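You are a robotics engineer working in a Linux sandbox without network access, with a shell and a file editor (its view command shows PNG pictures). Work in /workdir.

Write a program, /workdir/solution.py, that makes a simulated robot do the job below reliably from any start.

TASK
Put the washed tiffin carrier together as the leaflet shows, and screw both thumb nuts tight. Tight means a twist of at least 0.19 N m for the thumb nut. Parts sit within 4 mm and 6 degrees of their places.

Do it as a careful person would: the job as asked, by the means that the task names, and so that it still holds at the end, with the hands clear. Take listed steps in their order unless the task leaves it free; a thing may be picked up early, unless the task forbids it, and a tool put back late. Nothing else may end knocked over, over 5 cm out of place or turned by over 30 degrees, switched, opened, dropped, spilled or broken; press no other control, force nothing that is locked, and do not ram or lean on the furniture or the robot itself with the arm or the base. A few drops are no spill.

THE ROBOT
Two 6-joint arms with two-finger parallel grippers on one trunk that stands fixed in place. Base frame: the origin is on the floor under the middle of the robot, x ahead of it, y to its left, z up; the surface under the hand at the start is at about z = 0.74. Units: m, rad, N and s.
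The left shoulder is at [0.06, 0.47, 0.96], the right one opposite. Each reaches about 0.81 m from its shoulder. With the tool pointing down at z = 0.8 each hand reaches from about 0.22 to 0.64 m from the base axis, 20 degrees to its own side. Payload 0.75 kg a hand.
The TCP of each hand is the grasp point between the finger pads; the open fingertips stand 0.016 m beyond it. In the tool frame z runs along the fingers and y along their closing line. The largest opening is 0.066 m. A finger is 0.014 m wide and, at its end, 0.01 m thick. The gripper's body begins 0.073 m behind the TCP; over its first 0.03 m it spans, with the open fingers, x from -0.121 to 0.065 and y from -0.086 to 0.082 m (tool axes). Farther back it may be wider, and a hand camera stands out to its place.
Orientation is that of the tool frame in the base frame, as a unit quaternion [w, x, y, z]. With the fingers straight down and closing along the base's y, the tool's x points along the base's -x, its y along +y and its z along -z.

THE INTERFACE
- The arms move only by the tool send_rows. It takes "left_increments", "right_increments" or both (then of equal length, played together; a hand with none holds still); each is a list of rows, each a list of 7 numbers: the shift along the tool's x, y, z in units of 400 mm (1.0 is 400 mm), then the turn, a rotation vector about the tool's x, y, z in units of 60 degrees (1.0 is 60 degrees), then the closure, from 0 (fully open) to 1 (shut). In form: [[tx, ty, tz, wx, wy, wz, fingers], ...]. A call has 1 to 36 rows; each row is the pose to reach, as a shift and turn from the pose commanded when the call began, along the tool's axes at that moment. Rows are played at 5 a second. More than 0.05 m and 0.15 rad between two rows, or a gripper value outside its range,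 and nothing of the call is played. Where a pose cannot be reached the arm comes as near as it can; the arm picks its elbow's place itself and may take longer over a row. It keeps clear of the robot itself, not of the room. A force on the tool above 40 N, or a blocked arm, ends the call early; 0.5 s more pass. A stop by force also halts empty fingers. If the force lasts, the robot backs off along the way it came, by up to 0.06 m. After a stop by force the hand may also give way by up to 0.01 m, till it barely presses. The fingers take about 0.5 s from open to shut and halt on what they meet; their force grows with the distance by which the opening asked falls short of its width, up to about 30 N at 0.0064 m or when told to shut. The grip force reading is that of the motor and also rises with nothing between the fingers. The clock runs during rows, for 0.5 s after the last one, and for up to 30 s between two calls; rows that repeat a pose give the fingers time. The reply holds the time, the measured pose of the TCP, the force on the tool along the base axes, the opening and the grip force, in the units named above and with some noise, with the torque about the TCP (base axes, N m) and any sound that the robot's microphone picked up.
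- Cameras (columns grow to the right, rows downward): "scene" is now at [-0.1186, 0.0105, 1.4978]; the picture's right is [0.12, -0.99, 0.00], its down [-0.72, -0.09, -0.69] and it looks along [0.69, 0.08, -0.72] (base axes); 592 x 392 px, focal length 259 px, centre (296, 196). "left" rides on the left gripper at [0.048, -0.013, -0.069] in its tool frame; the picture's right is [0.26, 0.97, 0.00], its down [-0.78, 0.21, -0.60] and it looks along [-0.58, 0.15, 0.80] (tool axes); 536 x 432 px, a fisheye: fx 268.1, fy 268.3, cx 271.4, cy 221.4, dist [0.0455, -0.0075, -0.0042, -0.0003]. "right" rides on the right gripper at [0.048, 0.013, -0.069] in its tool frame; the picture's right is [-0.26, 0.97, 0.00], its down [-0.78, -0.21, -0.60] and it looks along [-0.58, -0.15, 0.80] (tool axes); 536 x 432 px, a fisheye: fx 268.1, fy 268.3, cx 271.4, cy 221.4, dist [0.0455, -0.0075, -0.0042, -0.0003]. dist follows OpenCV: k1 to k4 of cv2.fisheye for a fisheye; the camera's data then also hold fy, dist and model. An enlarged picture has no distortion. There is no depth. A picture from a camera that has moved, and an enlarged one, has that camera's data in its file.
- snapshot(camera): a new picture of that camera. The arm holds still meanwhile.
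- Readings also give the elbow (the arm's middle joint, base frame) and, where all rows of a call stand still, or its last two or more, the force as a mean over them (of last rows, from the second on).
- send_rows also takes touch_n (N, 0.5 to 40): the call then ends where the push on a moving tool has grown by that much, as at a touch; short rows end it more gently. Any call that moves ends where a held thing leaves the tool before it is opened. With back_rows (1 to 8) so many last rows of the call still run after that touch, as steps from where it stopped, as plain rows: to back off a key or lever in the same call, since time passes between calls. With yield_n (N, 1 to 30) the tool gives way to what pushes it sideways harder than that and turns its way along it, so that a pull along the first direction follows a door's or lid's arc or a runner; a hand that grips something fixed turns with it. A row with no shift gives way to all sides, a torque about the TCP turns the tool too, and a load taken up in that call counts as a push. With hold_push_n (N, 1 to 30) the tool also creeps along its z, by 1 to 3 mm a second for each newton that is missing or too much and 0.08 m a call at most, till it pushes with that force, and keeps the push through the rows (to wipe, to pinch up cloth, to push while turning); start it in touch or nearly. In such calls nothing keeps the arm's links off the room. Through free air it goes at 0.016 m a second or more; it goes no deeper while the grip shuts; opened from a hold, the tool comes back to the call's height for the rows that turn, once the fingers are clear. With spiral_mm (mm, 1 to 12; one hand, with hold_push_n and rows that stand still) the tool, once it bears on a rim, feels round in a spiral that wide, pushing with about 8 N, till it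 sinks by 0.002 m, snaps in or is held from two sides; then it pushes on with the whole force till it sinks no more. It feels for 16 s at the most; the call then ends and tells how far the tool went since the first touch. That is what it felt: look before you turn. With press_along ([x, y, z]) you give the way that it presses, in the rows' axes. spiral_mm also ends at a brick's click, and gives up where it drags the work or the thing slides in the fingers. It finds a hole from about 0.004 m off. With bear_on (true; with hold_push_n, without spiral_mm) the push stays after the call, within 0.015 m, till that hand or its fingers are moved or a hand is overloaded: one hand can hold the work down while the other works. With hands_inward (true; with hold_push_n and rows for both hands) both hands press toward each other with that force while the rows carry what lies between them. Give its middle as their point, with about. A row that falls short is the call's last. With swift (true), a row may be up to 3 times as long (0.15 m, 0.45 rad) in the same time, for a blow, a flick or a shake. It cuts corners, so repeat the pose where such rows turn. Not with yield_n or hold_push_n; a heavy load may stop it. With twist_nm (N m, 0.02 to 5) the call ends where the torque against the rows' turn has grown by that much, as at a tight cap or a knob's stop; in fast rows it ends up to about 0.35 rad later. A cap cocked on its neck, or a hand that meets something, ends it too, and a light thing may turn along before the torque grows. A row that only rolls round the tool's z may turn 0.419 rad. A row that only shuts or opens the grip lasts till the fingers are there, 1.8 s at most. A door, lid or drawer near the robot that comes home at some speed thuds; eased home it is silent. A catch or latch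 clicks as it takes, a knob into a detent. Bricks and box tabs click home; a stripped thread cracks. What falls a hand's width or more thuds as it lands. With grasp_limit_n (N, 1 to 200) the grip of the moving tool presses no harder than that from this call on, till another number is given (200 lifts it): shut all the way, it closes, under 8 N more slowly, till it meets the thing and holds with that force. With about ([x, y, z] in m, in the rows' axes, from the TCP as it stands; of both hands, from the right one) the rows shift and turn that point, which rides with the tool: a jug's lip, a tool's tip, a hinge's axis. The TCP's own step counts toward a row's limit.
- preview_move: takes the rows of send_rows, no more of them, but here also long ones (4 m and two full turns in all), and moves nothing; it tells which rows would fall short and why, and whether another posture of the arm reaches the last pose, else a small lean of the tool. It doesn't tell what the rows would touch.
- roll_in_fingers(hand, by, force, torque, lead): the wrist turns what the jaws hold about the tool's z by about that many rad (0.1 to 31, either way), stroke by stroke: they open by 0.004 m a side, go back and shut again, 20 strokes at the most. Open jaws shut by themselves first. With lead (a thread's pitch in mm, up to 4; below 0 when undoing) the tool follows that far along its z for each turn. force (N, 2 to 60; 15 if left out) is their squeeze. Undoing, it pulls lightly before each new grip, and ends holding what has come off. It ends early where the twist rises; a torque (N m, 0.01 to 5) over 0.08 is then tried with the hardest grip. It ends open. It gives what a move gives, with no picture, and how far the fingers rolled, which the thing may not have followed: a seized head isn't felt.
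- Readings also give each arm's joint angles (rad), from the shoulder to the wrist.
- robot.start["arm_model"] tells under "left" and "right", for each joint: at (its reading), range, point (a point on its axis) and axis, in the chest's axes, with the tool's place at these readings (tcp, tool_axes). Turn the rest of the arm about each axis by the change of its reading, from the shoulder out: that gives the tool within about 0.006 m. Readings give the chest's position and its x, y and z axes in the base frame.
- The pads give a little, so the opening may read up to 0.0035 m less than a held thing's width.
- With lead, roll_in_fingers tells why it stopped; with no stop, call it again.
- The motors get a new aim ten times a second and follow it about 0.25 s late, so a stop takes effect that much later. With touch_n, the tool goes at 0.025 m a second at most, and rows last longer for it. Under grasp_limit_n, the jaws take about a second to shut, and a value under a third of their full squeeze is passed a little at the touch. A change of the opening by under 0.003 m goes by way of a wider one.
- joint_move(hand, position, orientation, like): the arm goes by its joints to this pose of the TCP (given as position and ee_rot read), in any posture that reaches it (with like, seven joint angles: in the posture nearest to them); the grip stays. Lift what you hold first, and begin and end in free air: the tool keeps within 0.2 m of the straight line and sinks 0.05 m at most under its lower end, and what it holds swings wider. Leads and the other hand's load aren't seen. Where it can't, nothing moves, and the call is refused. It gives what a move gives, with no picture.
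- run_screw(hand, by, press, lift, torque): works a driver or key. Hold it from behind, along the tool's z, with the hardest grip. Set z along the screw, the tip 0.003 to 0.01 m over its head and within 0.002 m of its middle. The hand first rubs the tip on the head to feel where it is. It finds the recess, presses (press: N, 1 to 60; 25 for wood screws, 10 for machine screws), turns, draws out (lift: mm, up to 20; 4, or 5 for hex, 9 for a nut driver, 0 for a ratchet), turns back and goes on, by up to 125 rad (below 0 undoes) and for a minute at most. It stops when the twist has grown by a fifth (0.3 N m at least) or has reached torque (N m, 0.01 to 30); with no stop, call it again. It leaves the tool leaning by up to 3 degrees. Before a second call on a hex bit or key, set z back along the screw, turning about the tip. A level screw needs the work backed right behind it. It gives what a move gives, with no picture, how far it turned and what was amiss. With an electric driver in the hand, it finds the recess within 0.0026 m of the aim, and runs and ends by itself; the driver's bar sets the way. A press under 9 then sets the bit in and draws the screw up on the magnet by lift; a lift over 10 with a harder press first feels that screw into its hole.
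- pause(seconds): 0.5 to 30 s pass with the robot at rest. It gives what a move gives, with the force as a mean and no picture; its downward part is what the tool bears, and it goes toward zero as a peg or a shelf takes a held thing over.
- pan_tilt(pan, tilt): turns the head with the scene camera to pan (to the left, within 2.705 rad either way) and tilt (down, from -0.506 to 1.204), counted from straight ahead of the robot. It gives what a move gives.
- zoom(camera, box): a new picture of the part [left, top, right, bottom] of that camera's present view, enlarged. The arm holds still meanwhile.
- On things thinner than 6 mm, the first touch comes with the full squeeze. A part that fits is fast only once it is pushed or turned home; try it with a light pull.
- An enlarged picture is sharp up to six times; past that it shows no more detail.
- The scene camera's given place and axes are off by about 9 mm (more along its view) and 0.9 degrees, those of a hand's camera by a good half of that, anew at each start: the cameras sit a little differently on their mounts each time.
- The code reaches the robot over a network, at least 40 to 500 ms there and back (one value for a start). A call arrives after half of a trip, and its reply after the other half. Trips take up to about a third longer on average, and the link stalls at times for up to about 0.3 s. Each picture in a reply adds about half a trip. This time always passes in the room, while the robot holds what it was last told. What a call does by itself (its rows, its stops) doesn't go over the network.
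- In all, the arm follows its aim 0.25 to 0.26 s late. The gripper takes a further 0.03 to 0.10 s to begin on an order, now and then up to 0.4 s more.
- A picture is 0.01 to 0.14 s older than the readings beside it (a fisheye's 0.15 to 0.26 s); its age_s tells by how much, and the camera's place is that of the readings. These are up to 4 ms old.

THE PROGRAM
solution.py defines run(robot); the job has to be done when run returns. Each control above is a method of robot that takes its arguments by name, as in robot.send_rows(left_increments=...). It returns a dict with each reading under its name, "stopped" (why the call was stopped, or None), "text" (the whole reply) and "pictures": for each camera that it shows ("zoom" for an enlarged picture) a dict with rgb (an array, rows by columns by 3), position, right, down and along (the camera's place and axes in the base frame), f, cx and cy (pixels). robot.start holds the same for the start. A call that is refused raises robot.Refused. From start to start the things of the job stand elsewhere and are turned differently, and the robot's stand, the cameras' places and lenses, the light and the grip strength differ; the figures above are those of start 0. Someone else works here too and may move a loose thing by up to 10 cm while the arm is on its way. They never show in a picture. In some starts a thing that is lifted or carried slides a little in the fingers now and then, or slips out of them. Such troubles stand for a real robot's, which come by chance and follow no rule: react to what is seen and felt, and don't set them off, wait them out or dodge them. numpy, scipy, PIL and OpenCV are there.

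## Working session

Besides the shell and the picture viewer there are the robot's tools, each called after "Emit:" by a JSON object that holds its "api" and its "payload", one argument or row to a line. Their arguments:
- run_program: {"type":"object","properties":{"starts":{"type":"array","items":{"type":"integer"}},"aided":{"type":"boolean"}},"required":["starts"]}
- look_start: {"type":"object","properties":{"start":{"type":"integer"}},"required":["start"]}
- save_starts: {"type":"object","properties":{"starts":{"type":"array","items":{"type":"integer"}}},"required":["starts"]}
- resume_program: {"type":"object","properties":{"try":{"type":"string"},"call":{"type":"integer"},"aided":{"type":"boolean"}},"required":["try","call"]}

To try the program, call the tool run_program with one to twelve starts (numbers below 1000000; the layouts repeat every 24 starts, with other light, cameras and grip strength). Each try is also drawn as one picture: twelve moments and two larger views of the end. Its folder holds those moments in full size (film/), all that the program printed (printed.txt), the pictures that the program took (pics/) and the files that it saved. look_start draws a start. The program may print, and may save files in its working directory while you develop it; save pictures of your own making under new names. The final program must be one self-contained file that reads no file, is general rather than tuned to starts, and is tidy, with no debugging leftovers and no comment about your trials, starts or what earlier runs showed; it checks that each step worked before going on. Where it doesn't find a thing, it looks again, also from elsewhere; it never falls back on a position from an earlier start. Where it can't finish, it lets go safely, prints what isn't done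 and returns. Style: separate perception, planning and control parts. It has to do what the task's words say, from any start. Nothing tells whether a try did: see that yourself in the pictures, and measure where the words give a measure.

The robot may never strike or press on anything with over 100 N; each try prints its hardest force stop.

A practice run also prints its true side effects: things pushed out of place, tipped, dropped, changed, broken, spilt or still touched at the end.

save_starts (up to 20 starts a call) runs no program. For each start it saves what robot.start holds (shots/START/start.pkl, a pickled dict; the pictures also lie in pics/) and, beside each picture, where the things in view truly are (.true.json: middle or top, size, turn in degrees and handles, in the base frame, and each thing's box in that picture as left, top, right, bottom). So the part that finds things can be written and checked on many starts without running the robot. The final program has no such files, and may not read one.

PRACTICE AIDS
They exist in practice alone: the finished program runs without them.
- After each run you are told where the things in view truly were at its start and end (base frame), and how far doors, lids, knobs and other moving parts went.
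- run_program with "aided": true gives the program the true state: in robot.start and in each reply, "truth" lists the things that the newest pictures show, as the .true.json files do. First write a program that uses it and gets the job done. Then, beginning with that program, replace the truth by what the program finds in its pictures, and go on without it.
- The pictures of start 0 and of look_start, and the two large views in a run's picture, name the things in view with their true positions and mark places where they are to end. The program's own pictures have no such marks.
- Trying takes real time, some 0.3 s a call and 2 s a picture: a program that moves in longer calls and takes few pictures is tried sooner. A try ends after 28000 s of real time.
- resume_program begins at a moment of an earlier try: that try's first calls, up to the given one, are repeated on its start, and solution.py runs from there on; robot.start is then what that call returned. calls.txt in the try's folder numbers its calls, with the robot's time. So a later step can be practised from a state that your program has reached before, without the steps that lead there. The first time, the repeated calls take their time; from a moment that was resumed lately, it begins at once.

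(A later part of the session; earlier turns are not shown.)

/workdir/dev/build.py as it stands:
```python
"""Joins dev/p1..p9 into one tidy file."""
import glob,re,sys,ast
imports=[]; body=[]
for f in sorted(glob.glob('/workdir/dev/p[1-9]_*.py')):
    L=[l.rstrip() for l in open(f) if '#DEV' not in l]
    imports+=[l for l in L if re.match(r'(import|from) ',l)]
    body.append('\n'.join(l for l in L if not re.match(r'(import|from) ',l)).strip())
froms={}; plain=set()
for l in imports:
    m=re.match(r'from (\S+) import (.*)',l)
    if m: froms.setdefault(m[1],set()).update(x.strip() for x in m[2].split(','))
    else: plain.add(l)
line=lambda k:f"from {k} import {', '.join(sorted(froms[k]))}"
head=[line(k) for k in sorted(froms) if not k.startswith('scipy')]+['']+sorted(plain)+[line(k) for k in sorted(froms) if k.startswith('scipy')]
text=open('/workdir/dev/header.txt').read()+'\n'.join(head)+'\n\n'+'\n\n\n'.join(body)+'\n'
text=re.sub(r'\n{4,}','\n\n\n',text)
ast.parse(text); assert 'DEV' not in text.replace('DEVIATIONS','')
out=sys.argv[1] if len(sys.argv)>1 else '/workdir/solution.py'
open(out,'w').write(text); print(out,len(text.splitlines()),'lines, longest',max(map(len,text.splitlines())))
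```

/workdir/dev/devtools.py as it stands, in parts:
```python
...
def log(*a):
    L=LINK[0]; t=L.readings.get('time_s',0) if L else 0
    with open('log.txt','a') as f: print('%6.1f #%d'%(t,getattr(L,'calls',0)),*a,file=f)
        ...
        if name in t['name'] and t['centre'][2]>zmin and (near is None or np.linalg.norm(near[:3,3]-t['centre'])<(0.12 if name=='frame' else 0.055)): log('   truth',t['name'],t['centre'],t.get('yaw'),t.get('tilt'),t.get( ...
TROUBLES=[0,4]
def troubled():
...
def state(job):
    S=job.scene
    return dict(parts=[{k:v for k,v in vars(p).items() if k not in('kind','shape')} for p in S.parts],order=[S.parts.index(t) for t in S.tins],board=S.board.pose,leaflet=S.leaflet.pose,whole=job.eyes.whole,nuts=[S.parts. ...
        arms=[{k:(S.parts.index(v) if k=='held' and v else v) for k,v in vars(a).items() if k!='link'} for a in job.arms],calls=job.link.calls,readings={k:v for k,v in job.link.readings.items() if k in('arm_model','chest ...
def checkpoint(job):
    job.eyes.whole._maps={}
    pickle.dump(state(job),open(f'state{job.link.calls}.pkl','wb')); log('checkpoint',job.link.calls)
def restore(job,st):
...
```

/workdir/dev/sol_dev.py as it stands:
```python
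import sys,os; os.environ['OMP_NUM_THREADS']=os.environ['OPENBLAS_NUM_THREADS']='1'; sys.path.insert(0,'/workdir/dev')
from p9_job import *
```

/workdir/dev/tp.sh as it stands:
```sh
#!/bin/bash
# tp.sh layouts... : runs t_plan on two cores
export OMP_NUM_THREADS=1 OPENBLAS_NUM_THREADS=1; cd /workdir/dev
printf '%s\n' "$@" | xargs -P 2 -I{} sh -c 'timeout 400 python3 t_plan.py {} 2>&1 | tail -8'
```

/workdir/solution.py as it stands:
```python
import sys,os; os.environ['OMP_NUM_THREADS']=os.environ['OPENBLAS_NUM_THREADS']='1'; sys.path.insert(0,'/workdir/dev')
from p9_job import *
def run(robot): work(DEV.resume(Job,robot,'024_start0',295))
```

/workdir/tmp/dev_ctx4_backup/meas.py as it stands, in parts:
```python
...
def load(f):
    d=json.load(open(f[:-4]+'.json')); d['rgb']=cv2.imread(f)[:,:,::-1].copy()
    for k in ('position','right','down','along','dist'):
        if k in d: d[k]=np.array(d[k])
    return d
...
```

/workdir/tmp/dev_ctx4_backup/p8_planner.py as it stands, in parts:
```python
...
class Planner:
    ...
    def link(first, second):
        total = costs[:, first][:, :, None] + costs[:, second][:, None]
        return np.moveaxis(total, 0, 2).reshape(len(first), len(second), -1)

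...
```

```bash
cd /workdir; python - <<'E'
p='dev/devtools.py'; s=open(p).read()
s=s.replace("pickle.dump(state(job),open(f'state{job.link.calls}.pkl','wb')); log('checkpoint',job.link.calls)","pickle.dump(state(job),open(f'state{job.link.calls}.pkl','wb')); log('checkpoint',job.link.calls,time.strftime('%H:%M:%S'),'cpu %.0f'%time.process_time())")
s=s.replace("TROUBLES=[0,4]","TROUBLES=[0,5]")
open(p,'w').write(s)
E
cp dev/sol_dev.py solution.py; dev/tp.sh 0 15
```

```text
0 ok 54s rows 2322 [0.37 0.02] 0 Fl:0.3 tr:0.2 tl:0.1 tl:0.1 lr:0.2 hl:0.7 nr:0.5 nl:0.5
15 ok 114s rows 2797 [0.36 0.  ] -3 Nr:1.5 Nl:0.4 Hr:4.7 Hl:1.6 Fr:0.3 tr:0.1 tl:0.1 tl:0.1 lr:0.1 hl:0.2 nl:0.2 nr:0.4
```

Emit:
{"api": "run_program", "payload": {
  "starts": [24,26,39,30],
  "aided": true
}}

```text
start 24: the program crashed; ended at 1644 s after 580 calls; force stops 0; side effects: tiffin nut1 is still touched; picture: runs/026_start24/film.png
truly, at the start (base frame, m): carrier frame middle [0.379, 0.065, 0.841], turned -90.0 degrees; food tin middle [0.56, -0.151, 0.777], turned 89.0 degrees; food tin middle [0.264, 0.29, 0.777], turned -68.0 degrees; food tin middle [0.539, 0.342, 0.777], turned 63.0 degrees; tin lid middle [0.274, -0.193, 0.766], turned 95.0 degrees; carrying handle middle [0.524, 0.065, 0.786], turned -87.0 degrees; thumb nut middle [0.248, -0.093, 0.758], turned 86.0 degrees; thumb nut middle [0.22, 0.145, 0.758], turned -110.0 degrees; brown draining board middle [0.399, 0.065, 0.745], turned -90.0 degrees
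truly, at the end (base frame, m): carrier frame middle [0.371, 0.011, 0.841], turned -95.0 degrees; food tin middle [0.372, 0.01, 0.783], turned 86.0 degrees; food tin middle [0.372, 0.01, 0.833], turned 85.0 degrees; food tin middle [0.373, 0.011, 0.883], turned 85.0 degrees; tin lid middle [0.373, 0.012, 0.921], turned 1.0 degrees; carrying handle middle [0.371, 0.011, 0.951], turned -95.0 degrees; thumb nut middle [0.365, -0.063, 0.929], turned 128.0 degrees; thumb nut middle [0.377, 0.084, 0.928], turned 30.0 degrees; brown draining board middle [0.399, 0.065, 0.745], turned -90.0 degrees; tiffin carrier leaflet middle [0.767, 0.111, 0.873], turned -87.0 degrees
most recent call last):
  File "/workdir/dev/p5_arm.py", line 22, in call
    reply = getattr(self.robot, control)(**arguments)
  File "/workdir/dev/devtools.py", line 42, in call
    r=getattr(s.robot,name)(**a); s.put(name,a,r); return r
    return self._answer()
           ~~~~~~~~~~~~^^
Refused: row 1 steps farther than a row can; nothing moved

During handling of the above exception, another exception occurred:

Traceback (most recent call last):
  File "/workdir/dev/p9_job.py", line 436, in work
    job.assemble()
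    ~~~~~~~~~~~~^^
  File "/workdir/dev/p9_job.py", line 416, in assemble
    self.tighten(nut, other)
    ~~~~~~~~~~~~^^^^^^^^^^^^
  File "/workdir/dev/p9_job.py", line 379, in tighten
    twists.append(strokes.hard_stroke(number, friction))
                  ~~~~~~~~~~~~~~~~~~~^^^^^^^^^^^^^^^^^^
  File "/workdir/dev/p9_job.py", line 62, in hard_stroke
    twists.append(self.play(steps) - friction)
                  ~~~~~~~~~^^^^^^^
  File "/workdir/dev/p9_job.py", line 35, in play
    self.arm.play(self.start @ pose(np.outer(advances, EZ), rot(np.outer(rolls, EZ))), 1 - openings / WIDEST)
    ~~~~~~~~~~~~~^^^^^^^^^^^^^^^^^^^^^^^^^^^^^^^^^^^^^^^^^^^^^^^^^^^^^^^^^^^^^^^^^^^^^^^^^^^^^^^^^^^^^^^^^^^^
  File "/workdir/dev/p5_arm.py", line 151, in play
    reply = self.link.call("send_rows", **{self.name + "_increments": rows.tolist()}, **options)
  File "/workdir/dev/p5_arm.py", line 24, in call
    raise Trouble(f"{control} was refused: {refusal}")
p5_arm.Trouble: send_rows was refused: row 1 steps farther than a row can; nothing moved

During handling of the above exception, another exception occurred:

Traceback (most recent call last):
  File "/workdir/dev/p9_job.py", line 425, in run
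    work(Job(robot))
    ~~~~^^^^^^^^^^^^
  File "/workdir/dev/p9_job.py", line 439, in work
    DEV.log('TROUBLE', trouble); DEV.troubled()  #DEV
                                 ~~~~~~~~~~~~^^
  File "/workdir/dev/devtools.py", line 18, in troubled
    if TROUBLES[0]>=TROUBLES[1]: raise End('too many troubles')
                                 ^^^^^^^^^^^^^^^^^^^^^^^^^^^^^^
devtools.End: too many troubles

start 26: the program crashed; ended at 1123 s after 347 calls; force stops 0; side effects: none; picture: runs/026_start26/film.png
truly, at the start (base frame, m): carrier frame middle [0.355, 0.081, 0.841], turned 99.0 degrees; food tin middle [0.548, -0.174, 0.777], turned -95.0 degrees; food tin middle [0.281, 0.306, 0.777], turned 99.0 degrees; food tin middle [0.522, 0.313, 0.777], turned -47.0 degrees; tin lid middle [0.297, -0.147, 0.766], turned -143.0 degrees; carrying handle middle [0.524, 0.091, 0.786], turned -87.0 degrees; thumb nut middle [0.608, 0.123, 0.748], turned -135.0 degrees; thumb nut middle [0.201, 0.108, 0.752], turned 129.0 degrees; brown draining board middle [0.399, 0.092, 0.745], turned -90.0 degrees; tiffin carrier leaflet middle [0.755, 0.045, 0.873], turned -88.0 degrees
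truly, at the end (base frame, m): carrier frame middle [0.336, 0.016, 0.841], turned 87.0 degrees; food tin middle [0.337, 0.017, 0.783], turned -92.0 degrees; food tin middle [0.337, 0.016, 0.833], turned -92.0 degrees; food tin middle [0.336, 0.015, 0.883], turned -92.0 degrees; tin lid middle [0.336, 0.014, 0.921], turned 155.0 degrees; carrying handle middle [0.338, 0.017, 0.951], turned -93.0 degrees; thumb nut middle [0.34, 0.09, 0.928], turned -122.0 degrees; thumb nut middle [0.201, 0.108, 0.752], turned 129.0 degrees
7
   plan lid [(1, 0, 0, 3)] [0.0, 0.02] 2
   watch 482 1.37 [-0.19  0.11  0.08]
   plan handle [(0, 19, 0, 2)] [0.27, 0.1] 3
   plan handle [(0, 0, 0, 2)] [0.0, 0.05] 2
   watch 474 1.4 [-0.23 -0.13  0.05]
   plan nut [(0, 35, 0, 5)] [0.98, 0.64] 146
   plan nut [(0, 35, 0, 5)] [0.98, 0.64] 146
   plan nut [(0, 0, 0, 4)] [0.0, 0.51] 7
   watch 442 1.65 [-0.23 -0.2   0.05]
   watch 442 1.68 [-0.23 -0.2   0.05]
Trouble: no hand can bring the nut to its place
Trouble: no hand can bring the nut to its place
Trouble: no hand can bring the nut to its place
Trouble: no hand can bring the nut to its place
Trouble: no hand can bring the nut to its place
Traceback (most recent call last):
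  File "/workdir/dev/p9_job.py", line 436, in work
    job.assemble()
    ~~~~~~~~~~~~^^
  File "/workdir/dev/p9_job.py", line 410, in assemble
    self.bring(part, lambda: seat_poses(scene, part), seats=True)
    ~~~~~~~~~~^^^^^^^^^^^^^^^^^^^^^^^^^^^^^^^^^^^^^^^^^^^^^^^^^^^
  File "/workdir/dev/p9_job.py", line 225, in bring
    taken = self.take(part, lambda: self.planner.transfer(part, goals(), seats))
  File "/workdir/dev/p9_job.py", line 256, in take
    transfer = self.approach(part, plan)
  File "/workdir/dev/p9_job.py", line 238, in approach
    transfer, thought = plan(), part.pose
                        ~~~~^^
  File "/workdir/dev/p9_job.py", line 225, in <lambda>
    taken = self.take(part, lambda: self.planner.transfer(part, goals(), seats))
                                    ~~~~~~~~~~~~~~~~~~~~~^^^^^^^^^^^^^^^^^^^^^^
  File "/workdir/dev/p8_planner.py", line 312, in transfer
    raise Trouble(f"no hand can bring the {part.name} to its place")
p5_arm.Trouble: no hand can bring the nut to its place

During handling of the above exception, another exception occurred:

Traceback (most recent call last):
  File "/workdir/dev/p9_job.py", line 425, in run
    work(Job(robot))
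    ~~~~^^^^^^^^^^^^
  File "/workdir/dev/p9_job.py", line 439, in work
    DEV.log('TROUBLE', trouble); DEV.troubled()  #DEV
                                 ~~~~~~~~~~~~^^
  File "/workdir/dev/devtools.py", line 18, in troubled
    if TROUBLES[0]>=TROUBLES[1]: raise End('too many troubles')
                                 ^^^^^^^^^^^^^^^^^^^^^^^^^^^^^^
devtools.End: too many troubles

start 39: the program crashed; ended at 1476 s after 515 calls; force stops 0; side effects: none; picture: runs/026_start39/film.png
truly, at the start (base frame, m): carrier frame middle [0.37, -0.108, 0.841], turned 167.0 degrees; food tin middle [0.544, -0.355, 0.777], turned 119.0 degrees; food tin middle [0.284, 0.195, 0.777], turned 127.0 degrees; food tin middle [0.52, 0.227, 0.777], turned -160.0 degrees; tin lid middle [0.324, -0.372, 0.766], turned -69.0 degrees; carrying handle middle [0.636, -0.121, 0.752], turned -82.0 degrees; thumb nut middle [0.224, -0.109, 0.758], turned 180.0 degrees; thumb nut middle [0.523, -0.221, 0.758], turned 148.0 degrees; brown draining board middle [0.401, -0.052, 0.745], turned -88.0 degrees
truly, at the end (base frame, m): carrier frame middle [0.361, -0.008, 0.841], turned 85.0 degrees; food tin middle [0.363, -0.008, 0.783], turned 85.0 degrees; food tin middle [0.362, -0.008, 0.833], turned 85.0 degrees; food tin middle [0.363, -0.007, 0.883], turned -95.0 degrees; tin lid middle [0.363, -0.006, 0.921], turned 77.0 degrees; carrying handle middle [0.361, -0.008, 0.951], turned 85.0 degrees; thumb nut middle [0.224, -0.109, 0.758], turned 180.0 degrees; thumb nut middle [0.355, -0.082, 0.929], turned -98.0 degrees; steamer pot middle [0.322, 0.984, 0.827], turned -123.0 degrees
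[(1, 131, 0, 9)] [0.2, 0.21] 86
   plan nut [(1, 131, 0, 9)] [0.2, 0.21] 86
Trouble: the fingers missed the nut
   likely nut [(0.85, 0), (0.83, 0)]
  nut sweep 0.00 fit 0.84 [ 0.55 -0.13  0.75] 0
  nut sweep 0.00 fit 0.82 [ 0.23  -0.108  0.744] 0
   plan nut [(1, 135, 0, 10)] [0.37, 0.4] 123
   plan nut [(1, 135, 0, 10)] [0.37, 0.4] 123
   plan nut [(1, 0, 0, 9)] [0.0, 0.56] 10
   watch 454 1.7 [-0.22  0.19  0.11]
   watch 454 1.71 [-0.22  0.19  0.11]
Trouble: no hand can bring the nut to its place
   likely nut [(0.83, 0), (0.25, 45), (0.38, 45)]
  nut sweep 0.00 fit 0.82 [ 0.23  -0.108  0.745] 0
Trouble: no hand can bring the nut to its place
Traceback (most recent call last):
  File "/workdir/dev/p9_job.py", line 436, in work
    job.assemble()
    ~~~~~~~~~~~~^^
  File "/workdir/dev/p9_job.py", line 410, in assemble
    self.bring(part, lambda: seat_poses(scene, part), seats=True)
    ~~~~~~~~~~^^^^^^^^^^^^^^^^^^^^^^^^^^^^^^^^^^^^^^^^^^^^^^^^^^^
  File "/workdir/dev/p9_job.py", line 225, in bring
    taken = self.take(part, lambda: self.planner.transfer(part, goals(), seats))
  File "/workdir/dev/p9_job.py", line 256, in take
    transfer = self.approach(part, plan)
  File "/workdir/dev/p9_job.py", line 238, in approach
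    transfer, thought = plan(), part.pose
                        ~~~~^^
  File "/workdir/dev/p9_job.py", line 225, in <lambda>
    taken = self.take(part, lambda: self.planner.transfer(part, goals(), seats))
                                    ~~~~~~~~~~~~~~~~~~~~~^^^^^^^^^^^^^^^^^^^^^^
  File "/workdir/dev/p8_planner.py", line 312, in transfer
    raise Trouble(f"no hand can bring the {part.name} to its place")
p5_arm.Trouble: no hand can bring the nut to its place

During handling of the above exception, another exception occurred:

Traceback (most recent call last):
  File "/workdir/dev/p9_job.py", line 425, in run
    work(Job(robot))
    ~~~~^^^^^^^^^^^^
  File "/workdir/dev/p9_job.py", line 439, in work
    DEV.log('TROUBLE', trouble); DEV.troubled()  #DEV
                                 ~~~~~~~~~~~~^^
  File "/workdir/dev/devtools.py", line 18, in troubled
    if TROUBLES[0]>=TROUBLES[1]: raise End('too many troubles')
                                 ^^^^^^^^^^^^^^^^^^^^^^^^^^^^^^
devtools.End: too many troubles

start 30: the program crashed; ended at 186 s after 71 calls; force stops 0; side effects: none; picture: runs/026_start30/film.png
truly, at the start (base frame, m): carrier frame middle [0.498, -0.1, 0.841], turned 98.0 degrees; food tin middle [0.684, -0.397, 0.777], turned -113.0 degrees; food tin middle [0.452, 0.154, 0.777], turned 168.0 degrees; food tin middle [0.677, 0.134, 0.777], turned 59.0 degrees; tin lid middle [0.505, -0.346, 0.766], turned 179.0 degrees; carrying handle middle [0.658, -0.097, 0.786], turned 113.0 degrees; thumb nut middle [0.365, -0.251, 0.748], turned 99.0 degrees; thumb nut middle [0.387, -0.325, 0.758], turned -106.0 degrees; brown draining board middle [0.555, -0.155, 0.745], turned -87.0 degrees
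truly, at the end (base frame, m): carrier frame middle [0.498, -0.1, 0.841], turned 98.0 degrees; food tin middle [0.684, -0.397, 0.777], turned -113.0 degrees; food tin middle [0.452, 0.154, 0.777], turned 168.0 degrees; food tin middle [0.677, 0.134, 0.777], turned 59.0 degrees; tin lid middle [0.505, -0.346, 0.766], turned 179.0 degrees; carrying handle middle [0.658, -0.097, 0.786], turned 113.0 degrees; thumb nut middle [0.365, -0.251, 0.748], turned 99.0 degrees; thumb nut middle [0.387, -0.325, 0.758], turned -106.0 degrees; steamer pot middle [0.472, 0.834, 0.827], turned -123.0 degrees; deep pan middle [0.095, 0.838, 0.837], turned -90.0 degrees; stock pot middle [0.096, 0.83, 0.84], turned -116.0 degrees
[0.452 0.154 0.752] 0
   likely lid [(0.86, 1), (0.57, 2)]
  lid sweep 0.00 fit 0.86 [ 0.508 -0.348  0.75 ] 0
   likely frame [(0.86, 0)]
  frame sweep 0.00 fit 0.86 [ 0.501 -0.1    0.751] 0
   likely handle [(0.85, 0), (0.71, 90), (0.63, 88), (0.56, 85)]
  handle sweep 0.00 fit 0.82 [ 0.662 -0.097  0.75 ] 0
   likely nut [(0.82, 0), (0.85, 0), (0.58, 45), (0.58, 44), (0.58, 43)]
  nut sweep 0.00 fit 0.83 [ 0.392 -0.328  0.747] 0
  nut sweep 0.00 fit 0.83 [ 0.363 -0.25   0.745] 0
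Trouble: there is no place for the frame that both hands reach
   likely tin [(0.83, 0), (0.83, 0), (0.8, 0), (0.76, 0), (0.46, 1)]
  tin sweep 0.00 fit 0.82 [ 0.688 -0.398  0.75 ] 0
  tin sweep 0.00 fit 0.83 [0.68  0.135 0.75 ] 0
  tin sweep 0.00 fit 0.82 [0.452 0.154 0.752] 0
   likely lid [(0.86, 1), (0.54, 1)]
  lid sweep 0.00 fit 0.86 [ 0.508 -0.348  0.75 ] 0
   likely frame [(0.86, 0)]
  frame sweep 0.00 fit 0.86 [ 0.501 -0.1    0.751] 0
   likely handle [(0.85, 0), (0.7, 90), (0.63, 87), (0.69, 88)]
  handle sweep 0.00 fit 0.82 [ 0.662 -0.097  0.75 ] 0
   likely nut [(0.83, 0), (0.85, 0), (0.58, 43), (0.53, 43), (0.58, 41)]
  nut sweep 0.00 fit 0.83 [ 0.392 -0.328  0.747] 0
  nut sweep 0.00 fit 0.82 [ 0.363 -0.25   0.745] 0
Trouble: there is no place for the frame that both hands reach
Traceback (most recent call last):
  File "/workdir/dev/p9_job.py", line 436, in work
    job.assemble()
    ~~~~~~~~~~~~^^
  File "/workdir/dev/p9_job.py", line 402, in assemble
    self.place_frame()
    ~~~~~~~~~~~~~~~~^^
  File "/workdir/dev/p9_job.py", line 211, in place_frame
    raise Trouble("there is no place for the frame that both hands reach")
p5_arm.Trouble: there is no place for the frame that both hands reach

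During handling of the above exception, another exception occurred:

Traceback (most recent call last):
  File "/workdir/dev/p9_job.py", line 425, in run
    work(Job(robot))
    ~~~~^^^^^^^^^^^^
  File "/workdir/dev/p9_job.py", line 439, in work
    DEV.log('TROUBLE', trouble); DEV.troubled()  #DEV
                                 ~~~~~~~~~~~~^^
  File "/workdir/dev/devtools.py", line 18, in troubled
    if TROUBLES[0]>=TROUBLES[1]: raise End('too many troubles')
                                 ^^^^^^^^^^^^^^^^^^^^^^^^^^^^^^
devtools.End: too many troubles
```

```bash
cd /workdir/runs; for s in 24 26 39 30; do echo == $s; grep -e checkpoint -e TROUBLE -e ===== 026_start$s/log.txt | cut -c1-120; done
```

```text
== 24
  84.6 #31 ===== frame
  84.6 #31 checkpoint 31 13:02:32 cpu 44
 129.1 #47 ===== tin
 129.1 #47 checkpoint 47 13:04:20 cpu 76
 216.1 #75 ===== tin
 216.1 #75 checkpoint 75 13:07:05 cpu 110
 301.1 #104 ===== tin
 301.1 #104 checkpoint 104 13:09:30 cpu 147
 396.7 #138 ===== lid
 396.7 #138 checkpoint 138 13:12:21 cpu 193
 511.4 #178 ===== handle
 511.4 #178 checkpoint 178 13:16:03 cpu 256
 593.4 #206 ===== nut
 593.4 #206 checkpoint 206 13:18:48 cpu 294
 725.4 #256 TROUBLE the nut or the frame is not where it should be
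 743.4 #264 ===== nut
 743.4 #264 checkpoint 264 13:24:39 cpu 377
1055.7 #361 ===== nut
1055.7 #361 checkpoint 361 13:36:29 cpu 498
1390.3 #464 ===== tighten
1390.3 #464 checkpoint 464 13:48:53 cpu 635
1439.2 #485 TROUBLE send_rows was refused: row 1 steps farther than a row can; nothing moved
1459.1 #494 ===== tighten
1459.1 #494 checkpoint 494 13:51:16 cpu 651
1502.8 #514 TROUBLE send_rows was refused: row 1 steps farther than a row can; nothing moved
1522.5 #523 ===== tighten
1522.5 #523 checkpoint 523 13:53:32 cpu 665
1571.9 #545 TROUBLE send_rows was refused: row 1 steps farther than a row can; nothing moved
1592.2 #554 ===== tighten
1592.2 #554 checkpoint 554 13:56:05 cpu 682
1643.8 #576 TROUBLE send_rows was refused: row 1 steps farther than a row can; nothing moved
== 26
  93.4 #33 ===== frame
  93.4 #33 checkpoint 33 13:02:34 cpu 47
 158.6 #49 ===== tin
 158.6 #49 checkpoint 49 13:05:18 cpu 111
 330.1 #101 ===== tin
 330.1 #101 checkpoint 101 13:10:17 cpu 188
 422.0 #129 ===== tin
 422.0 #129 checkpoint 129 13:12:42 cpu 225
 532.6 #165 ===== lid
 532.6 #165 checkpoint 165 13:16:11 cpu 282
 635.9 #201 ===== handle
 635.9 #201 checkpoint 201 13:19:41 cpu 333
 731.0 #233 ===== nut
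 731.0 #233 checkpoint 233 13:22:49 cpu 378
1072.0 #333 ===== nut
1072.0 #333 checkpoint 333 13:34:58 cpu 506
1072.0 #333 TROUBLE no hand can bring the nut to its place
1096.2 #338 ===== nut
1096.2 #338 checkpoint 338 13:35:32 cpu 513
1096.2 #338 TROUBLE no hand can bring the nut to its place
1096.2 #341 ===== nut
1096.2 #341 checkpoint 341 13:35:50 cpu 520
1096.2 #341 TROUBLE no hand can bring the nut to its place
1096.2 #344 ===== nut
1096.2 #344 checkpoint 344 13:36:08 cpu 527
1096.2 #344 TROUBLE no hand can bring the nut to its place
1096.2 #347 ===== nut
1096.2 #347 checkpoint 347 13:36:26 cpu 534
1096.2 #347 TROUBLE no hand can bring the nut to its place
== 39
  81.2 #31 ===== frame
  81.2 #31 checkpoint 31 13:02:32 cpu 44
  81.2 #31 ===== aside handle
  81.2 #31 checkpoint 31 13:03:12 cpu 70
 245.7 #81 ===== tin
 245.7 #81 checkpoint 81 13:07:58 cpu 139
 332.9 #108 ===== tin
 332.9 #108 checkpoint 108 13:10:13 cpu 177
 480.0 #164 TROUBLE the tin did not go on to the rods
 530.5 #190 ===== tin
 530.5 #190 checkpoint 190 13:17:39 cpu 312
 624.7 #217 ===== tin
 624.7 #217 checkpoint 217 13:20:10 cpu 352
 788.7 #279 TROUBLE the tin did not go on to the rods
 838.6 #304 ===== tin
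 838.6 #304 checkpoint 304 13:29:55 cpu 499
 992.4 #355 ===== lid
 992.4 #355 checkpoint 355 13:35:30 cpu 591
1079.0 #387 ===== handle
1079.0 #387 checkpoint 387 13:38:39 cpu 635
1164.8 #419 ===== nut
1164.8 #419 checkpoint 419 13:41:33 cpu 680
1196.4 #427 TROUBLE the fingers missed the nut
1206.3 #435 ===== nut
1206.3 #435 checkpoint 435 13:42:45 cpu 698
1447.4 #509 ===== nut
1447.4 #509 checkpoint 509 13:50:31 cpu 779
1447.4 #509 TROUBLE no hand can bring the nut to its place
1470.4 #515 ===== nut
1470.4 #515 checkpoint 515 13:51:14 cpu 793
1470.4 #515 TROUBLE no hand can bring the nut to its place
== 30
  83.4 #31 ===== frame
  83.4 #31 checkpoint 31 13:02:31 cpu 44
  83.4 #31 TROUBLE there is no place for the frame that both hands reach
  83.4 #41 ===== frame
  83.4 #41 checkpoint 41 13:03:33 cpu 68
  83.4 #41 TROUBLE there is no place for the frame that both hands reach
  83.4 #51 ===== frame
  83.4 #51 checkpoint 51 13:04:35 cpu 95
  83.4 #51 TROUBLE there is no place for the frame that both hands reach
  83.4 #61 ===== frame
  83.4 #61 checkpoint 61 13:05:34 cpu 120
  83.4 #61 TROUBLE there is no place for the frame that both hands reach
  83.4 #71 ===== frame
  83.4 #71 checkpoint 71 13:06:30 cpu 143
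  83.4 #71 TROUBLE there is no place for the frame that both hands reach
```

```bash
cd /workdir; python - <<'E'
import json,glob
for s in (6,15,2):
    f=sorted(glob.glob(f'shots/{s}/pics/*scene*.true.json'))[0]
    T=json.load(open(f)); T=T if isinstance(T,list) else T.get('things',T)
    print(s,[(t['name'][:14],t['centre'],t.get('yaw')) for t in T])
E
grep -v -e picture -e ' obs ' runs/026_start24/log.txt | sed -n '/#206/,/#300/p' | cut -c1-170
```

```text
6 [('carrier frame', [0.498, -0.1, 0.841], 98.0), ('food tin', [0.684, -0.397, 0.777], -113.0), ('food tin', [0.452, 0.154, 0.777], 168.0), ('food tin', [0.677, 0.134, 0.777], 59.0), ('tin lid', [0.505, -0.346, 0.766], 179.0), ('carrying handl', [0.658, -0.097, 0.786], 113.0), ('thumb nut', [0.365, -0.251, 0.748], 99.0), ('thumb nut', [0.387, -0.325, 0.758], -106.0), ('brown draining', [0.555, -0.155, 0.745], -87.0)]
15 [('carrier frame', [0.37, -0.108, 0.841], 167.0), ('food tin', [0.544, -0.355, 0.777], 119.0), ('food tin', [0.284, 0.195, 0.777], 127.0), ('food tin', [0.52, 0.227, 0.777], -160.0), ('tin lid', [0.324, -0.372, 0.766], -69.0), ('carrying handl', [0.636, -0.121, 0.752], -82.0), ('thumb nut', [0.224, -0.109, 0.758], 180.0), ('thumb nut', [0.523, -0.221, 0.758], 148.0), ('brown draining', [0.401, -0.052, 0.745], -88.0)]
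2 [('carrier frame', [0.355, 0.081, 0.841], 99.0), ('food tin', [0.548, -0.174, 0.777], -95.0), ('food tin', [0.281, 0.306, 0.777], 99.0), ('food tin', [0.522, 0.313, 0.777], -47.0), ('tin lid', [0.297, -0.147, 0.766], -143.0), ('carrying handl', [0.524, 0.091, 0.786], -87.0), ('thumb nut', [0.608, 0.123, 0.748], -135.0), ('thumb nut', [0.201, 0.108, 0.752], 129.0), ('brown draining', [0.399, 0.092, 0.745], -90.0)]
 593.4 #206 look   -0.8   -0.8    0.5 | -0.26  -0.07  -0.21 miss 1.4 mouth 16 [0.82 0.81]
 593.4 #206    truth carrying handle [0.37, 0.014, 0.951] -90.0 0 [0.915, 0.987]
 593.4 #206    truth carrier frame [0.369, 0.014, 0.841] -91.0 0 [0.75, 0.931]
 593.4 #206 ===== nut
 593.4 #206 checkpoint 206 13:18:48 cpu 294
 618.1 #212 nut 0.68 [ 0.248 -0.094  0.75 ] [0. 0. 1.]
 618.1 #212    truth thumb nut [0.248, -0.093, 0.758] 86.0 0 [0.75, 0.767]
 624.9 #213 at grasp   -1.9   -0.8    0.4 | -0.21   0.11   0.27
 626.1 #214 gripped 0.0252 33.2   -0.7    1.2    0.4 |  0.36  -0.12   0.27
 628.6 #217 in hand 0.0252   -1.2   -0.0   -1.0 | -1.87   1.38   0.27
 628.6 #217    truth thumb nut [0.247, -0.091, 0.799] 85.0 2 [0.79, 0.808]
 650.1 #223 look   -0.4   -1.6   23.0 |  1.27  -0.37   0.70 miss 1.7 mouth 6 [0.73 0.79]
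 660.6 #227 look    1.3    0.7    8.3 |  1.21   0.82  -0.05 miss 1.5 mouth 6 [0.7  0.82]
 670.4 #231 look    0.6   -1.0    9.9 | -0.15   0.29   0.26 miss 1.2 mouth 6 [0.69 0.81]
 678.6 #235 look    1.8    0.8    8.5 |  1.17   0.92  -0.05 miss 2.0 mouth 6 [0.7  0.81]
 688.0 #239 look   -1.0   -0.3   11.6 |  0.85   0.90  -0.25 miss 1.1 mouth 6 [0.69 0.81]
 696.4 #243 look    2.2    1.0    7.8 | -1.60  -3.08   0.38 miss 2.5 mouth 6 [0.72 0.81]
 704.7 #247 look    0.3    0.8   11.1 | -0.15  -0.86  -0.17 miss 0.9 mouth 6 [0.72 0.81]
 714.2 #251 look   -0.5    1.3    3.9 |  0.22   0.06  -0.24 miss 1.4 mouth 6 [0.71 0.82]
 725.4 #256 look    0.8   -0.0    0.1 |  0.02   0.18  -0.17 miss 0.8 mouth 6 [0.29 0.81]
 725.4 #256 TROUBLE the nut or the frame is not where it should be
 743.4 #261 stack at [0.368 0.014 0.753] 0.84
 743.4 #264 ===== nut
 743.4 #264 checkpoint 264 13:24:39 cpu 377
 766.8 #269 nut 0.69 [0.22  0.143 0.752] [0. 0. 1.]
 766.8 #269    truth thumb nut [0.22, 0.145, 0.758] -110.0 0 [0.75, 0.767]
 775.3 #270 at grasp    0.1    0.8    0.0 | -0.01  -0.01   0.04
 776.6 #271 gripped 0.0241 32.8    0.5    0.8   -0.1 |  0.11  -0.23   0.02
 779.1 #274 in hand 0.0241   -0.8   -0.0    1.6 |  1.86  -0.20   0.55
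 779.1 #274    truth thumb nut [0.222, 0.145, 0.8] -110.0 1 [0.791, 0.809]
 796.2 #279 look   -1.3    0.8   21.6 |  2.33  -0.43  -0.32 miss 1.5 mouth 6 [0.74 0.8 ]
 806.8 #283 look   -0.8   -1.1   11.0 |  0.83  -1.19  -0.25 miss 1.4 mouth 6 [0.73 0.8 ]
 816.2 #287 look   -0.6    1.1   11.7 |  0.31   0.73  -0.31 miss 1.3 mouth 6 [0.74 0.8 ]
 826.4 #291 look   -0.6    0.5   12.2 |  0.01  -0.30  -0.38 miss 0.7 mouth 6 [0.73 0.79]
 836.7 #295 look   -0.9   -1.5    6.3 |  0.40   0.82  -0.02 miss 1.8 mouth 6 [0.75 0.8 ]
 846.2 #299 look    1.6   -2.1   11.6 | -1.50   0.28   0.16 miss 2.6 mouth 6 [0.69 0.8 ]
 856.0 #303 look    0.6   -0.9   10.2 | -1.61   0.95  -0.00 miss 1.1 mouth 6 [0.7  0.79]
 864.0 #307 look    0.6   -0.1   11.1 |  2.46  -1.71   0.14 miss 0.6 mouth 6 [0.74 0.8 ]
 872.0 #311 look   -0.1    0.8   -0.4 | -1.80  -0.40   0.40 miss 0.8 mouth 6 [0.75 0.82]
 883.9 #316 look   -0.3    1.0   -0.4 |  0.54   0.02  -0.03 miss 1.0 mouth 6 [0.81 0.82]
 883.9 #316    truth thumb nut [0.37, 0.089, 0.933] -32.0 0 [0.925, 0.942]
 883.9 #316    truth carrier frame [0.369, 0.015, 0.841] -91.0 0 [0.75, 0.931]
 897.4 #322 stack [0.81 0.82] nut z 174.3
 897.4 #322    truth thumb nut [0.37, 0.089, 0.933] -32.0 0 [0.925, 0.942]
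 897.4 #322    truth carrier frame [0.369, 0.015, 0.841] -91.0 0 [0.75, 0.931]
 906.3 #326 stack [0.74 0.81] nut z 174.3
 906.3 #326    truth thumb nut [0.37, 0.089, 0.933] -32.0 0 [0.925, 0.942]
 906.3 #326    truth carrier frame [0.369, 0.015, 0.841] -91.0 0 [0.75, 0.931]
 906.3 #326 at nut    0.5    0.3    1.0 |  0.32   0.05   0.02
 934.3 #332 stack [0.74 0.81] nut z 173.1
 934.3 #332    truth thumb nut [0.37, 0.09, 0.932] -21.0 0 [0.924, 0.941]
 934.3 #332    truth carrier frame [0.369, 0.016, 0.841] -91.0 0 [0.75, 0.931]
 934.3 #332 at nut   -0.9   -1.6    1.1 |  0.35   0.09  -0.23
 964.6 #339 stack [0.75 0.81] nut z 172.0
 964.6 #339    truth thumb nut [0.368, 0.091, 0.931] -8.0 0 [0.923, 0.94]
 964.6 #339    truth carrier frame [0.368, 0.017, 0.841] -90.0 0 [0.75, 0.931]
 964.6 #339 at nut    0.3   -2.0   -0.1 | -0.05  -0.19  -0.93
 994.4 #346 stack [0.76 0.81] nut z 171.0
 994.4 #346    truth thumb nut [0.367, 0.093, 0.93] 6.0 0 [0.922, 0.939]
 994.4 #346    truth carrier frame [0.367, 0.019, 0.841] -90.0 0 [0.75, 0.931]
 994.4 #346 at nut   -0.6   -1.9    2.7 |  0.08   0.05  -0.55
1024.7 #353 stack [0.75 0.81] nut z 170.2
1024.7 #353    truth thumb nut [0.367, 0.094, 0.929] 17.0 0 [0.921, 0.938]
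1024.7 #353    truth carrier frame [0.366, 0.02, 0.841] -90.0 0 [0.75, 0.931]
1024.7 #353 at nut    0.1   -1.2    0.8 |  0.11  -0.04  -0.39
1055.7 #361 stack [0.76 0.82] nut z 169.3
1055.7 #361    truth thumb nut [0.367, 0.095, 0.928] 33.0 0 [0.92, 0.937]
1055.7 #361    truth carrier frame [0.366, 0.021, 0.841] -91.0 0 [0.75, 0.931]
1055.7 #361 ===== nut
1055.7 #361 checkpoint 361 13:36:29 cpu 498
1078.8 #367 nut 0.44 [ 0.516 -0.097  0.755] [-0.5   0.5   0.71]
1078.8 #367    truth thumb nut [0.506, -0.085, 0.758] 38.0 0 [0.75, 0.767]
1094.1 #374 nut 0.67 [ 0.506 -0.085  0.751] [0. 0. 1.]
1094.1 #374    truth thumb nut [0.506, -0.085, 0.758] 38.0 0 [0.75, 0.767]
1101.4 #375 at grasp   -0.7    1.1   -0.6 |  0.08   0.07  -0.14
1102.6 #376 gripped 0.0245 33.3   -0.8   -0.1   -0.7 | -0.19   0.04  -0.07
1105.1 #379 in hand 0.0245   -1.0   -0.6   -0.5 |  0.93   2.90   0.08
1105.1 #379    truth thumb nut [0.504, -0.085, 0.798] 39.0 1 [0.789, 0.807]
1121.6 #384 look   -0.2   -0.6   22.9 | -4.06   5.86   0.27 miss 0.7 mouth 6 [0.66 0.81]
1132.9 #388 look    0.7   -0.6    8.9 |  0.55   0.66   0.01 miss 0.9 mouth 6 [0.67 0.82]
1143.5 #392 look    1.2    0.0    6.3 |  0.13   0.18  -0.15 miss 1.2 mouth 6 [0.67 0.82]
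1154.2 #396 look    0.2    0.9   10.0 | -0.15   0.61  -0.08 miss 0.9 mouth 6 [0.68 0.82]
1164.8 #400 look    1.7    0.9    6.1 |  1.44  -3.60   0.11 miss 1.9 mouth 6 [0.67 0.82]
1175.2 #404 look   -2.1   -0.9   11.4 | -1.15   2.59   0.01 miss 2.3 mouth 6 [0.67 0.82]
1186.5 #408 look    0.7    0.4   12.0 |  0.66  -2.07   0.03 miss 0.8 mouth 6 [0.68 0.82]
1197.4 #412 look   -1.3    0.1   -0.4 | -0.84   4.88   0.42 miss 1.3 mouth 6 [0.64 0.82]
1210.2 #417 look   -0.3    0.3   -0.1 |  0.67   0.67   0.01 miss 0.4 mouth 6 [0.77 0.82]
1210.2 #417    truth thumb nut [0.365, -0.054, 0.933] 70.0 0 [0.925, 0.942]
1210.2 #417    truth carrier frame [0.366, 0.02, 0.841] -91.0 0 [0.75, 0.931]
1224.1 #423 stack [0.74 0.82] nut z 174.8
1224.1 #423    truth thumb nut [0.365, -0.054, 0.933] 70.0 0 [0.925, 0.942]
1224.1 #423    truth carrier frame [0.366, 0.02, 0.841] -91.0 0 [0.75, 0.931]
1234.0 #427 stack [0.68 0.8 ] nut z 174.3
1234.0 #427    truth thumb nut [0.365, -0.054, 0.933] 70.0 0 [0.925, 0.942]
1234.0 #427    truth carrier frame [0.366, 0.02, 0.841] -91.0 0 [0.75, 0.931]
1234.0 #427 at nut   -1.1   -0.3   -1.2 | -0.21  -0.05  -0.05
1265.0 #434 stack [0.7  0.81] nut z 173.7
1265.0 #434    truth thumb nut [0.365, -0.056, 0.932] 78.0 0 [0.924, 0.941]
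1265.0 #434    truth carrier frame [0.367, 0.018, 0.841] -92.0 0 [0.75, 0.931]
1265.0 #434 at nut   -0.5    1.7    1.0 | -0.23  -0.00   0.22
1294.0 #441 stack [0.72 0.8 ] nut z 172.6
1294.0 #441    truth thumb nut [0.365, -0.058, 0.931] 87.0 0 [0.923, 0.94]
1294.0 #441    truth carrier frame [0.368, 0.016, 0.841] -93.0 0 [0.75, 0.931]
1294.0 #441 at nut   -0.4    1.6    1.0 | -0.09  -0.19   0.59
1324.6 #448 stack [0.72 0.8 ] nut z 171.1
1324.6 #448    truth thumb nut [0.365, -0.061, 0.93] 104.0 0 [0.922, 0.939]
1324.6 #448    truth carrier frame [0.37, 0.013, 0.841] -93.0 0 [0.75, 0.931]
1324.6 #448 at nut   -0.3    2.5    1.6 |  0.12  -0.33   0.05
1355.5 #455 stack [0.71 0.8 ] nut z 170.5
1355.5 #455    truth thumb nut [0.366, -0.062, 0.929] 115.0 0 [0.921, 0.938]
1355.5 #455    truth carrier frame [0.37, 0.012, 0.841] -93.0 0 [0.75, 0.931]
1355.5 #455 at nut   -0.3    1.3    2.2 |  0.03   0.06  -0.15
1390.3 #464 stack [0.75 0.82] nut z 169.7
1390.3 #464    truth thumb nut [0.365, -0.064, 0.929] 128.0 0 [0.92, 0.937]
1390.3 #464    truth carrier frame [0.371, 0.01, 0.841] -94.0 0 [0.75, 0.931]
1390.3 #464 ===== tighten
1390.3 #464 checkpoint 464 13:48:53 cpu 635
1406.5 #469 stack [0.76 0.78] nut z 170.0
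1406.5 #469    truth thumb nut [0.377, 0.084, 0.928] 29.0 0 [0.92, 0.937]
1406.5 #469    truth carrier frame [0.371, 0.01, 0.841] -94.0 0 [0.75, 0.931]
1413.0 #472 stack [0.78 0.75] nut z 170.5
1413.0 #472    truth thumb nut [0.377, 0.084, 0.928] 29.0 0 [0.92, 0.937]
1413.0 #472    truth carrier frame [0.371, 0.01, 0.841] -94.0 0 [0.75, 0.931]
1413.0 #472 at nut    0.5   -1.0    0.8 | -0.17  -0.55  -0.75
1422.4 #477 stack [0.75 0.82] nut z 169.5
1422.4 #477    truth thumb nut [0.365, -0.063, 0.929] 128.0 0 [0.92, 0.937]
1422.4 #477    truth carrier frame [0.371, 0.01, 0.841] -95.0 0 [0.75, 0.931]
1429.0 #480 stack [0.69 0.8 ] nut z 168.7
1429.0 #480    truth thumb nut [0.365, -0.063, 0.929] 128.0 0 [0.92, 0.937]
1429.0 #480    truth carrier frame [0.371, 0.01, 0.841] -95.0 0 [0.75, 0.931]
1429.0 #480 at nut   -0.0   -1.8   -1.0 | -0.29  -0.18  -0.26
1439.2 #485 TROUBLE send_rows was refused: row 1 steps farther than a row can; nothing moved
1459.1 #494 stack at [0.37  0.01  0.753] 0.84
1459.1 #494 ===== tighten
1459.1 #494 checkpoint 494 13:51:16 cpu 651
1474.3 #499 stack [0.75 0.77] nut z 169.9
1474.3 #499    truth thumb nut [0.377, 0.084, 0.928] 30.0 0 [0.92, 0.937]
1474.3 #499    truth carrier frame [0.371, 0.011, 0.841] -95.0 0 [0.75, 0.931]
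1480.8 #502 stack [0.78 0.75] nut z 170.4
1480.8 #502    truth thumb nut [0.377, 0.084, 0.928] 30.0 0 [0.92, 0.937]
1480.8 #502    truth carrier frame [0.371, 0.011, 0.841] -95.0 0 [0.75, 0.931]
1480.8 #502 at nut    0.6    0.1    0.4 | -0.11  -0.05  -0.60
1489.2 #507 stack [0.77 0.82] nut z 169.3
1489.2 #507    truth thumb nut [0.365, -0.063, 0.929] 128.0 0 [0.92, 0.937]
1489.2 #507    truth carrier frame [0.371, 0.011, 0.841] -95.0 0 [0.75, 0.931]
1495.2 #510 stack [0.7  0.79] nut z 169.0
1495.2 #510    truth thumb nut [0.365, -0.063, 0.929] 128.0 0 [0.92, 0.937]
1495.2 #510    truth carrier frame [0.371, 0.01, 0.841] -95.0 0 [0.75, 0.931]
1495.2 #510 at nut    0.6   -1.1   -0.6 | -0.11  -0.01  -0.23
1502.8 #514 TROUBLE send_rows was refused: row 1 steps farther than a row can; nothing moved
1522.5 #523 stack at [0.371 0.01  0.753] 0.84
1522.5 #523 ===== tighten
1522.5 #523 checkpoint 523 13:53:32 cpu 665
1537.8 #528 stack [0.74 0.77] nut z 169.8
1537.8 #528    truth thumb nut [0.377, 0.084, 0.928] 30.0 0 [0.92, 0.937]
1537.8 #528    truth carrier frame [0.371, 0.011, 0.841] -95.0 0 [0.75, 0.931]
1544.1 #531 stack [0.79 0.72] nut z 170.3
1544.1 #531    truth thumb nut [0.377, 0.084, 0.928] 30.0 0 [0.92, 0.937]
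1544.1 #531    truth carrier frame [0.371, 0.011, 0.841] -95.0 0 [0.75, 0.931]
1544.1 #531 at nut    1.6   -0.8    1.5 | -0.19   0.10  -0.37
1554.5 #537 stack [0.76 0.82] nut z 169.1
1554.5 #537    truth thumb nut [0.365, -0.063, 0.929] 127.0 0 [0.92, 0.937]
1554.5 #537    truth carrier frame [0.371, 0.01, 0.841] -95.0 0 [0.75, 0.931]
1561.0 #540 stack [0.68 0.79] nut z 168.5
1561.0 #540    truth thumb nut [0.365, -0.063, 0.929] 127.0 0 [0.92, 0.937]
1561.0 #540    truth carrier frame [0.371, 0.01, 0.841] -95.0 0 [0.75, 0.931]
1561.0 #540 at nut    0.3   -1.5   -0.5 | -0.25  -0.20  -0.18
1571.9 #545 TROUBLE send_rows was refused: row 1 steps farther than a row can; nothing moved
1592.2 #554 stack at [0.371 0.01  0.753] 0.84
1592.2 #554 ===== tighten
1592.2 #554 checkpoint 554 13:56:05 cpu 682
1608.0 #559 stack [0.75 0.77] nut z 169.8
1608.0 #559    truth thumb nut [0.377, 0.084, 0.928] 30.0 0 [0.92, 0.937]
1608.0 #559    truth carrier frame [0.371, 0.01, 0.841] -95.0 0 [0.75, 0.931]
1615.7 #562 stack [0.77 0.73] nut z 170.5
1615.7 #562    truth thumb nut [0.377, 0.084, 0.928] 30.0 0 [0.92, 0.937]
1615.7 #562    truth carrier frame [0.371, 0.01, 0.841] -95.0 0 [0.75, 0.931]
1615.7 #562 at nut    1.5   -0.1    1.0 | -0.11   0.10  -0.63
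1627.8 #568 stack [0.76 0.82] nut z 169.2
1627.8 #568    truth thumb nut [0.365, -0.063, 0.929] 128.0 0 [0.92, 0.937]
1627.8 #568    truth carrier frame [0.371, 0.01, 0.841] -95.0 0 [0.75, 0.931]
1634.9 #571 stack [0.7  0.79] nut z 168.9
1634.9 #571    truth thumb nut [0.365, -0.063, 0.929] 128.0 0 [0.92, 0.937]
1634.9 #571    truth carrier frame [0.371, 0.011, 0.841] -95.0 0 [0.75, 0.931]
1634.9 #571 at nut    0.6   -1.5    2.4 | -0.19   0.13  -0.14
1643.8 #576 TROUBLE send_rows was refused: row 1 steps farther than a row can; nothing moved
```

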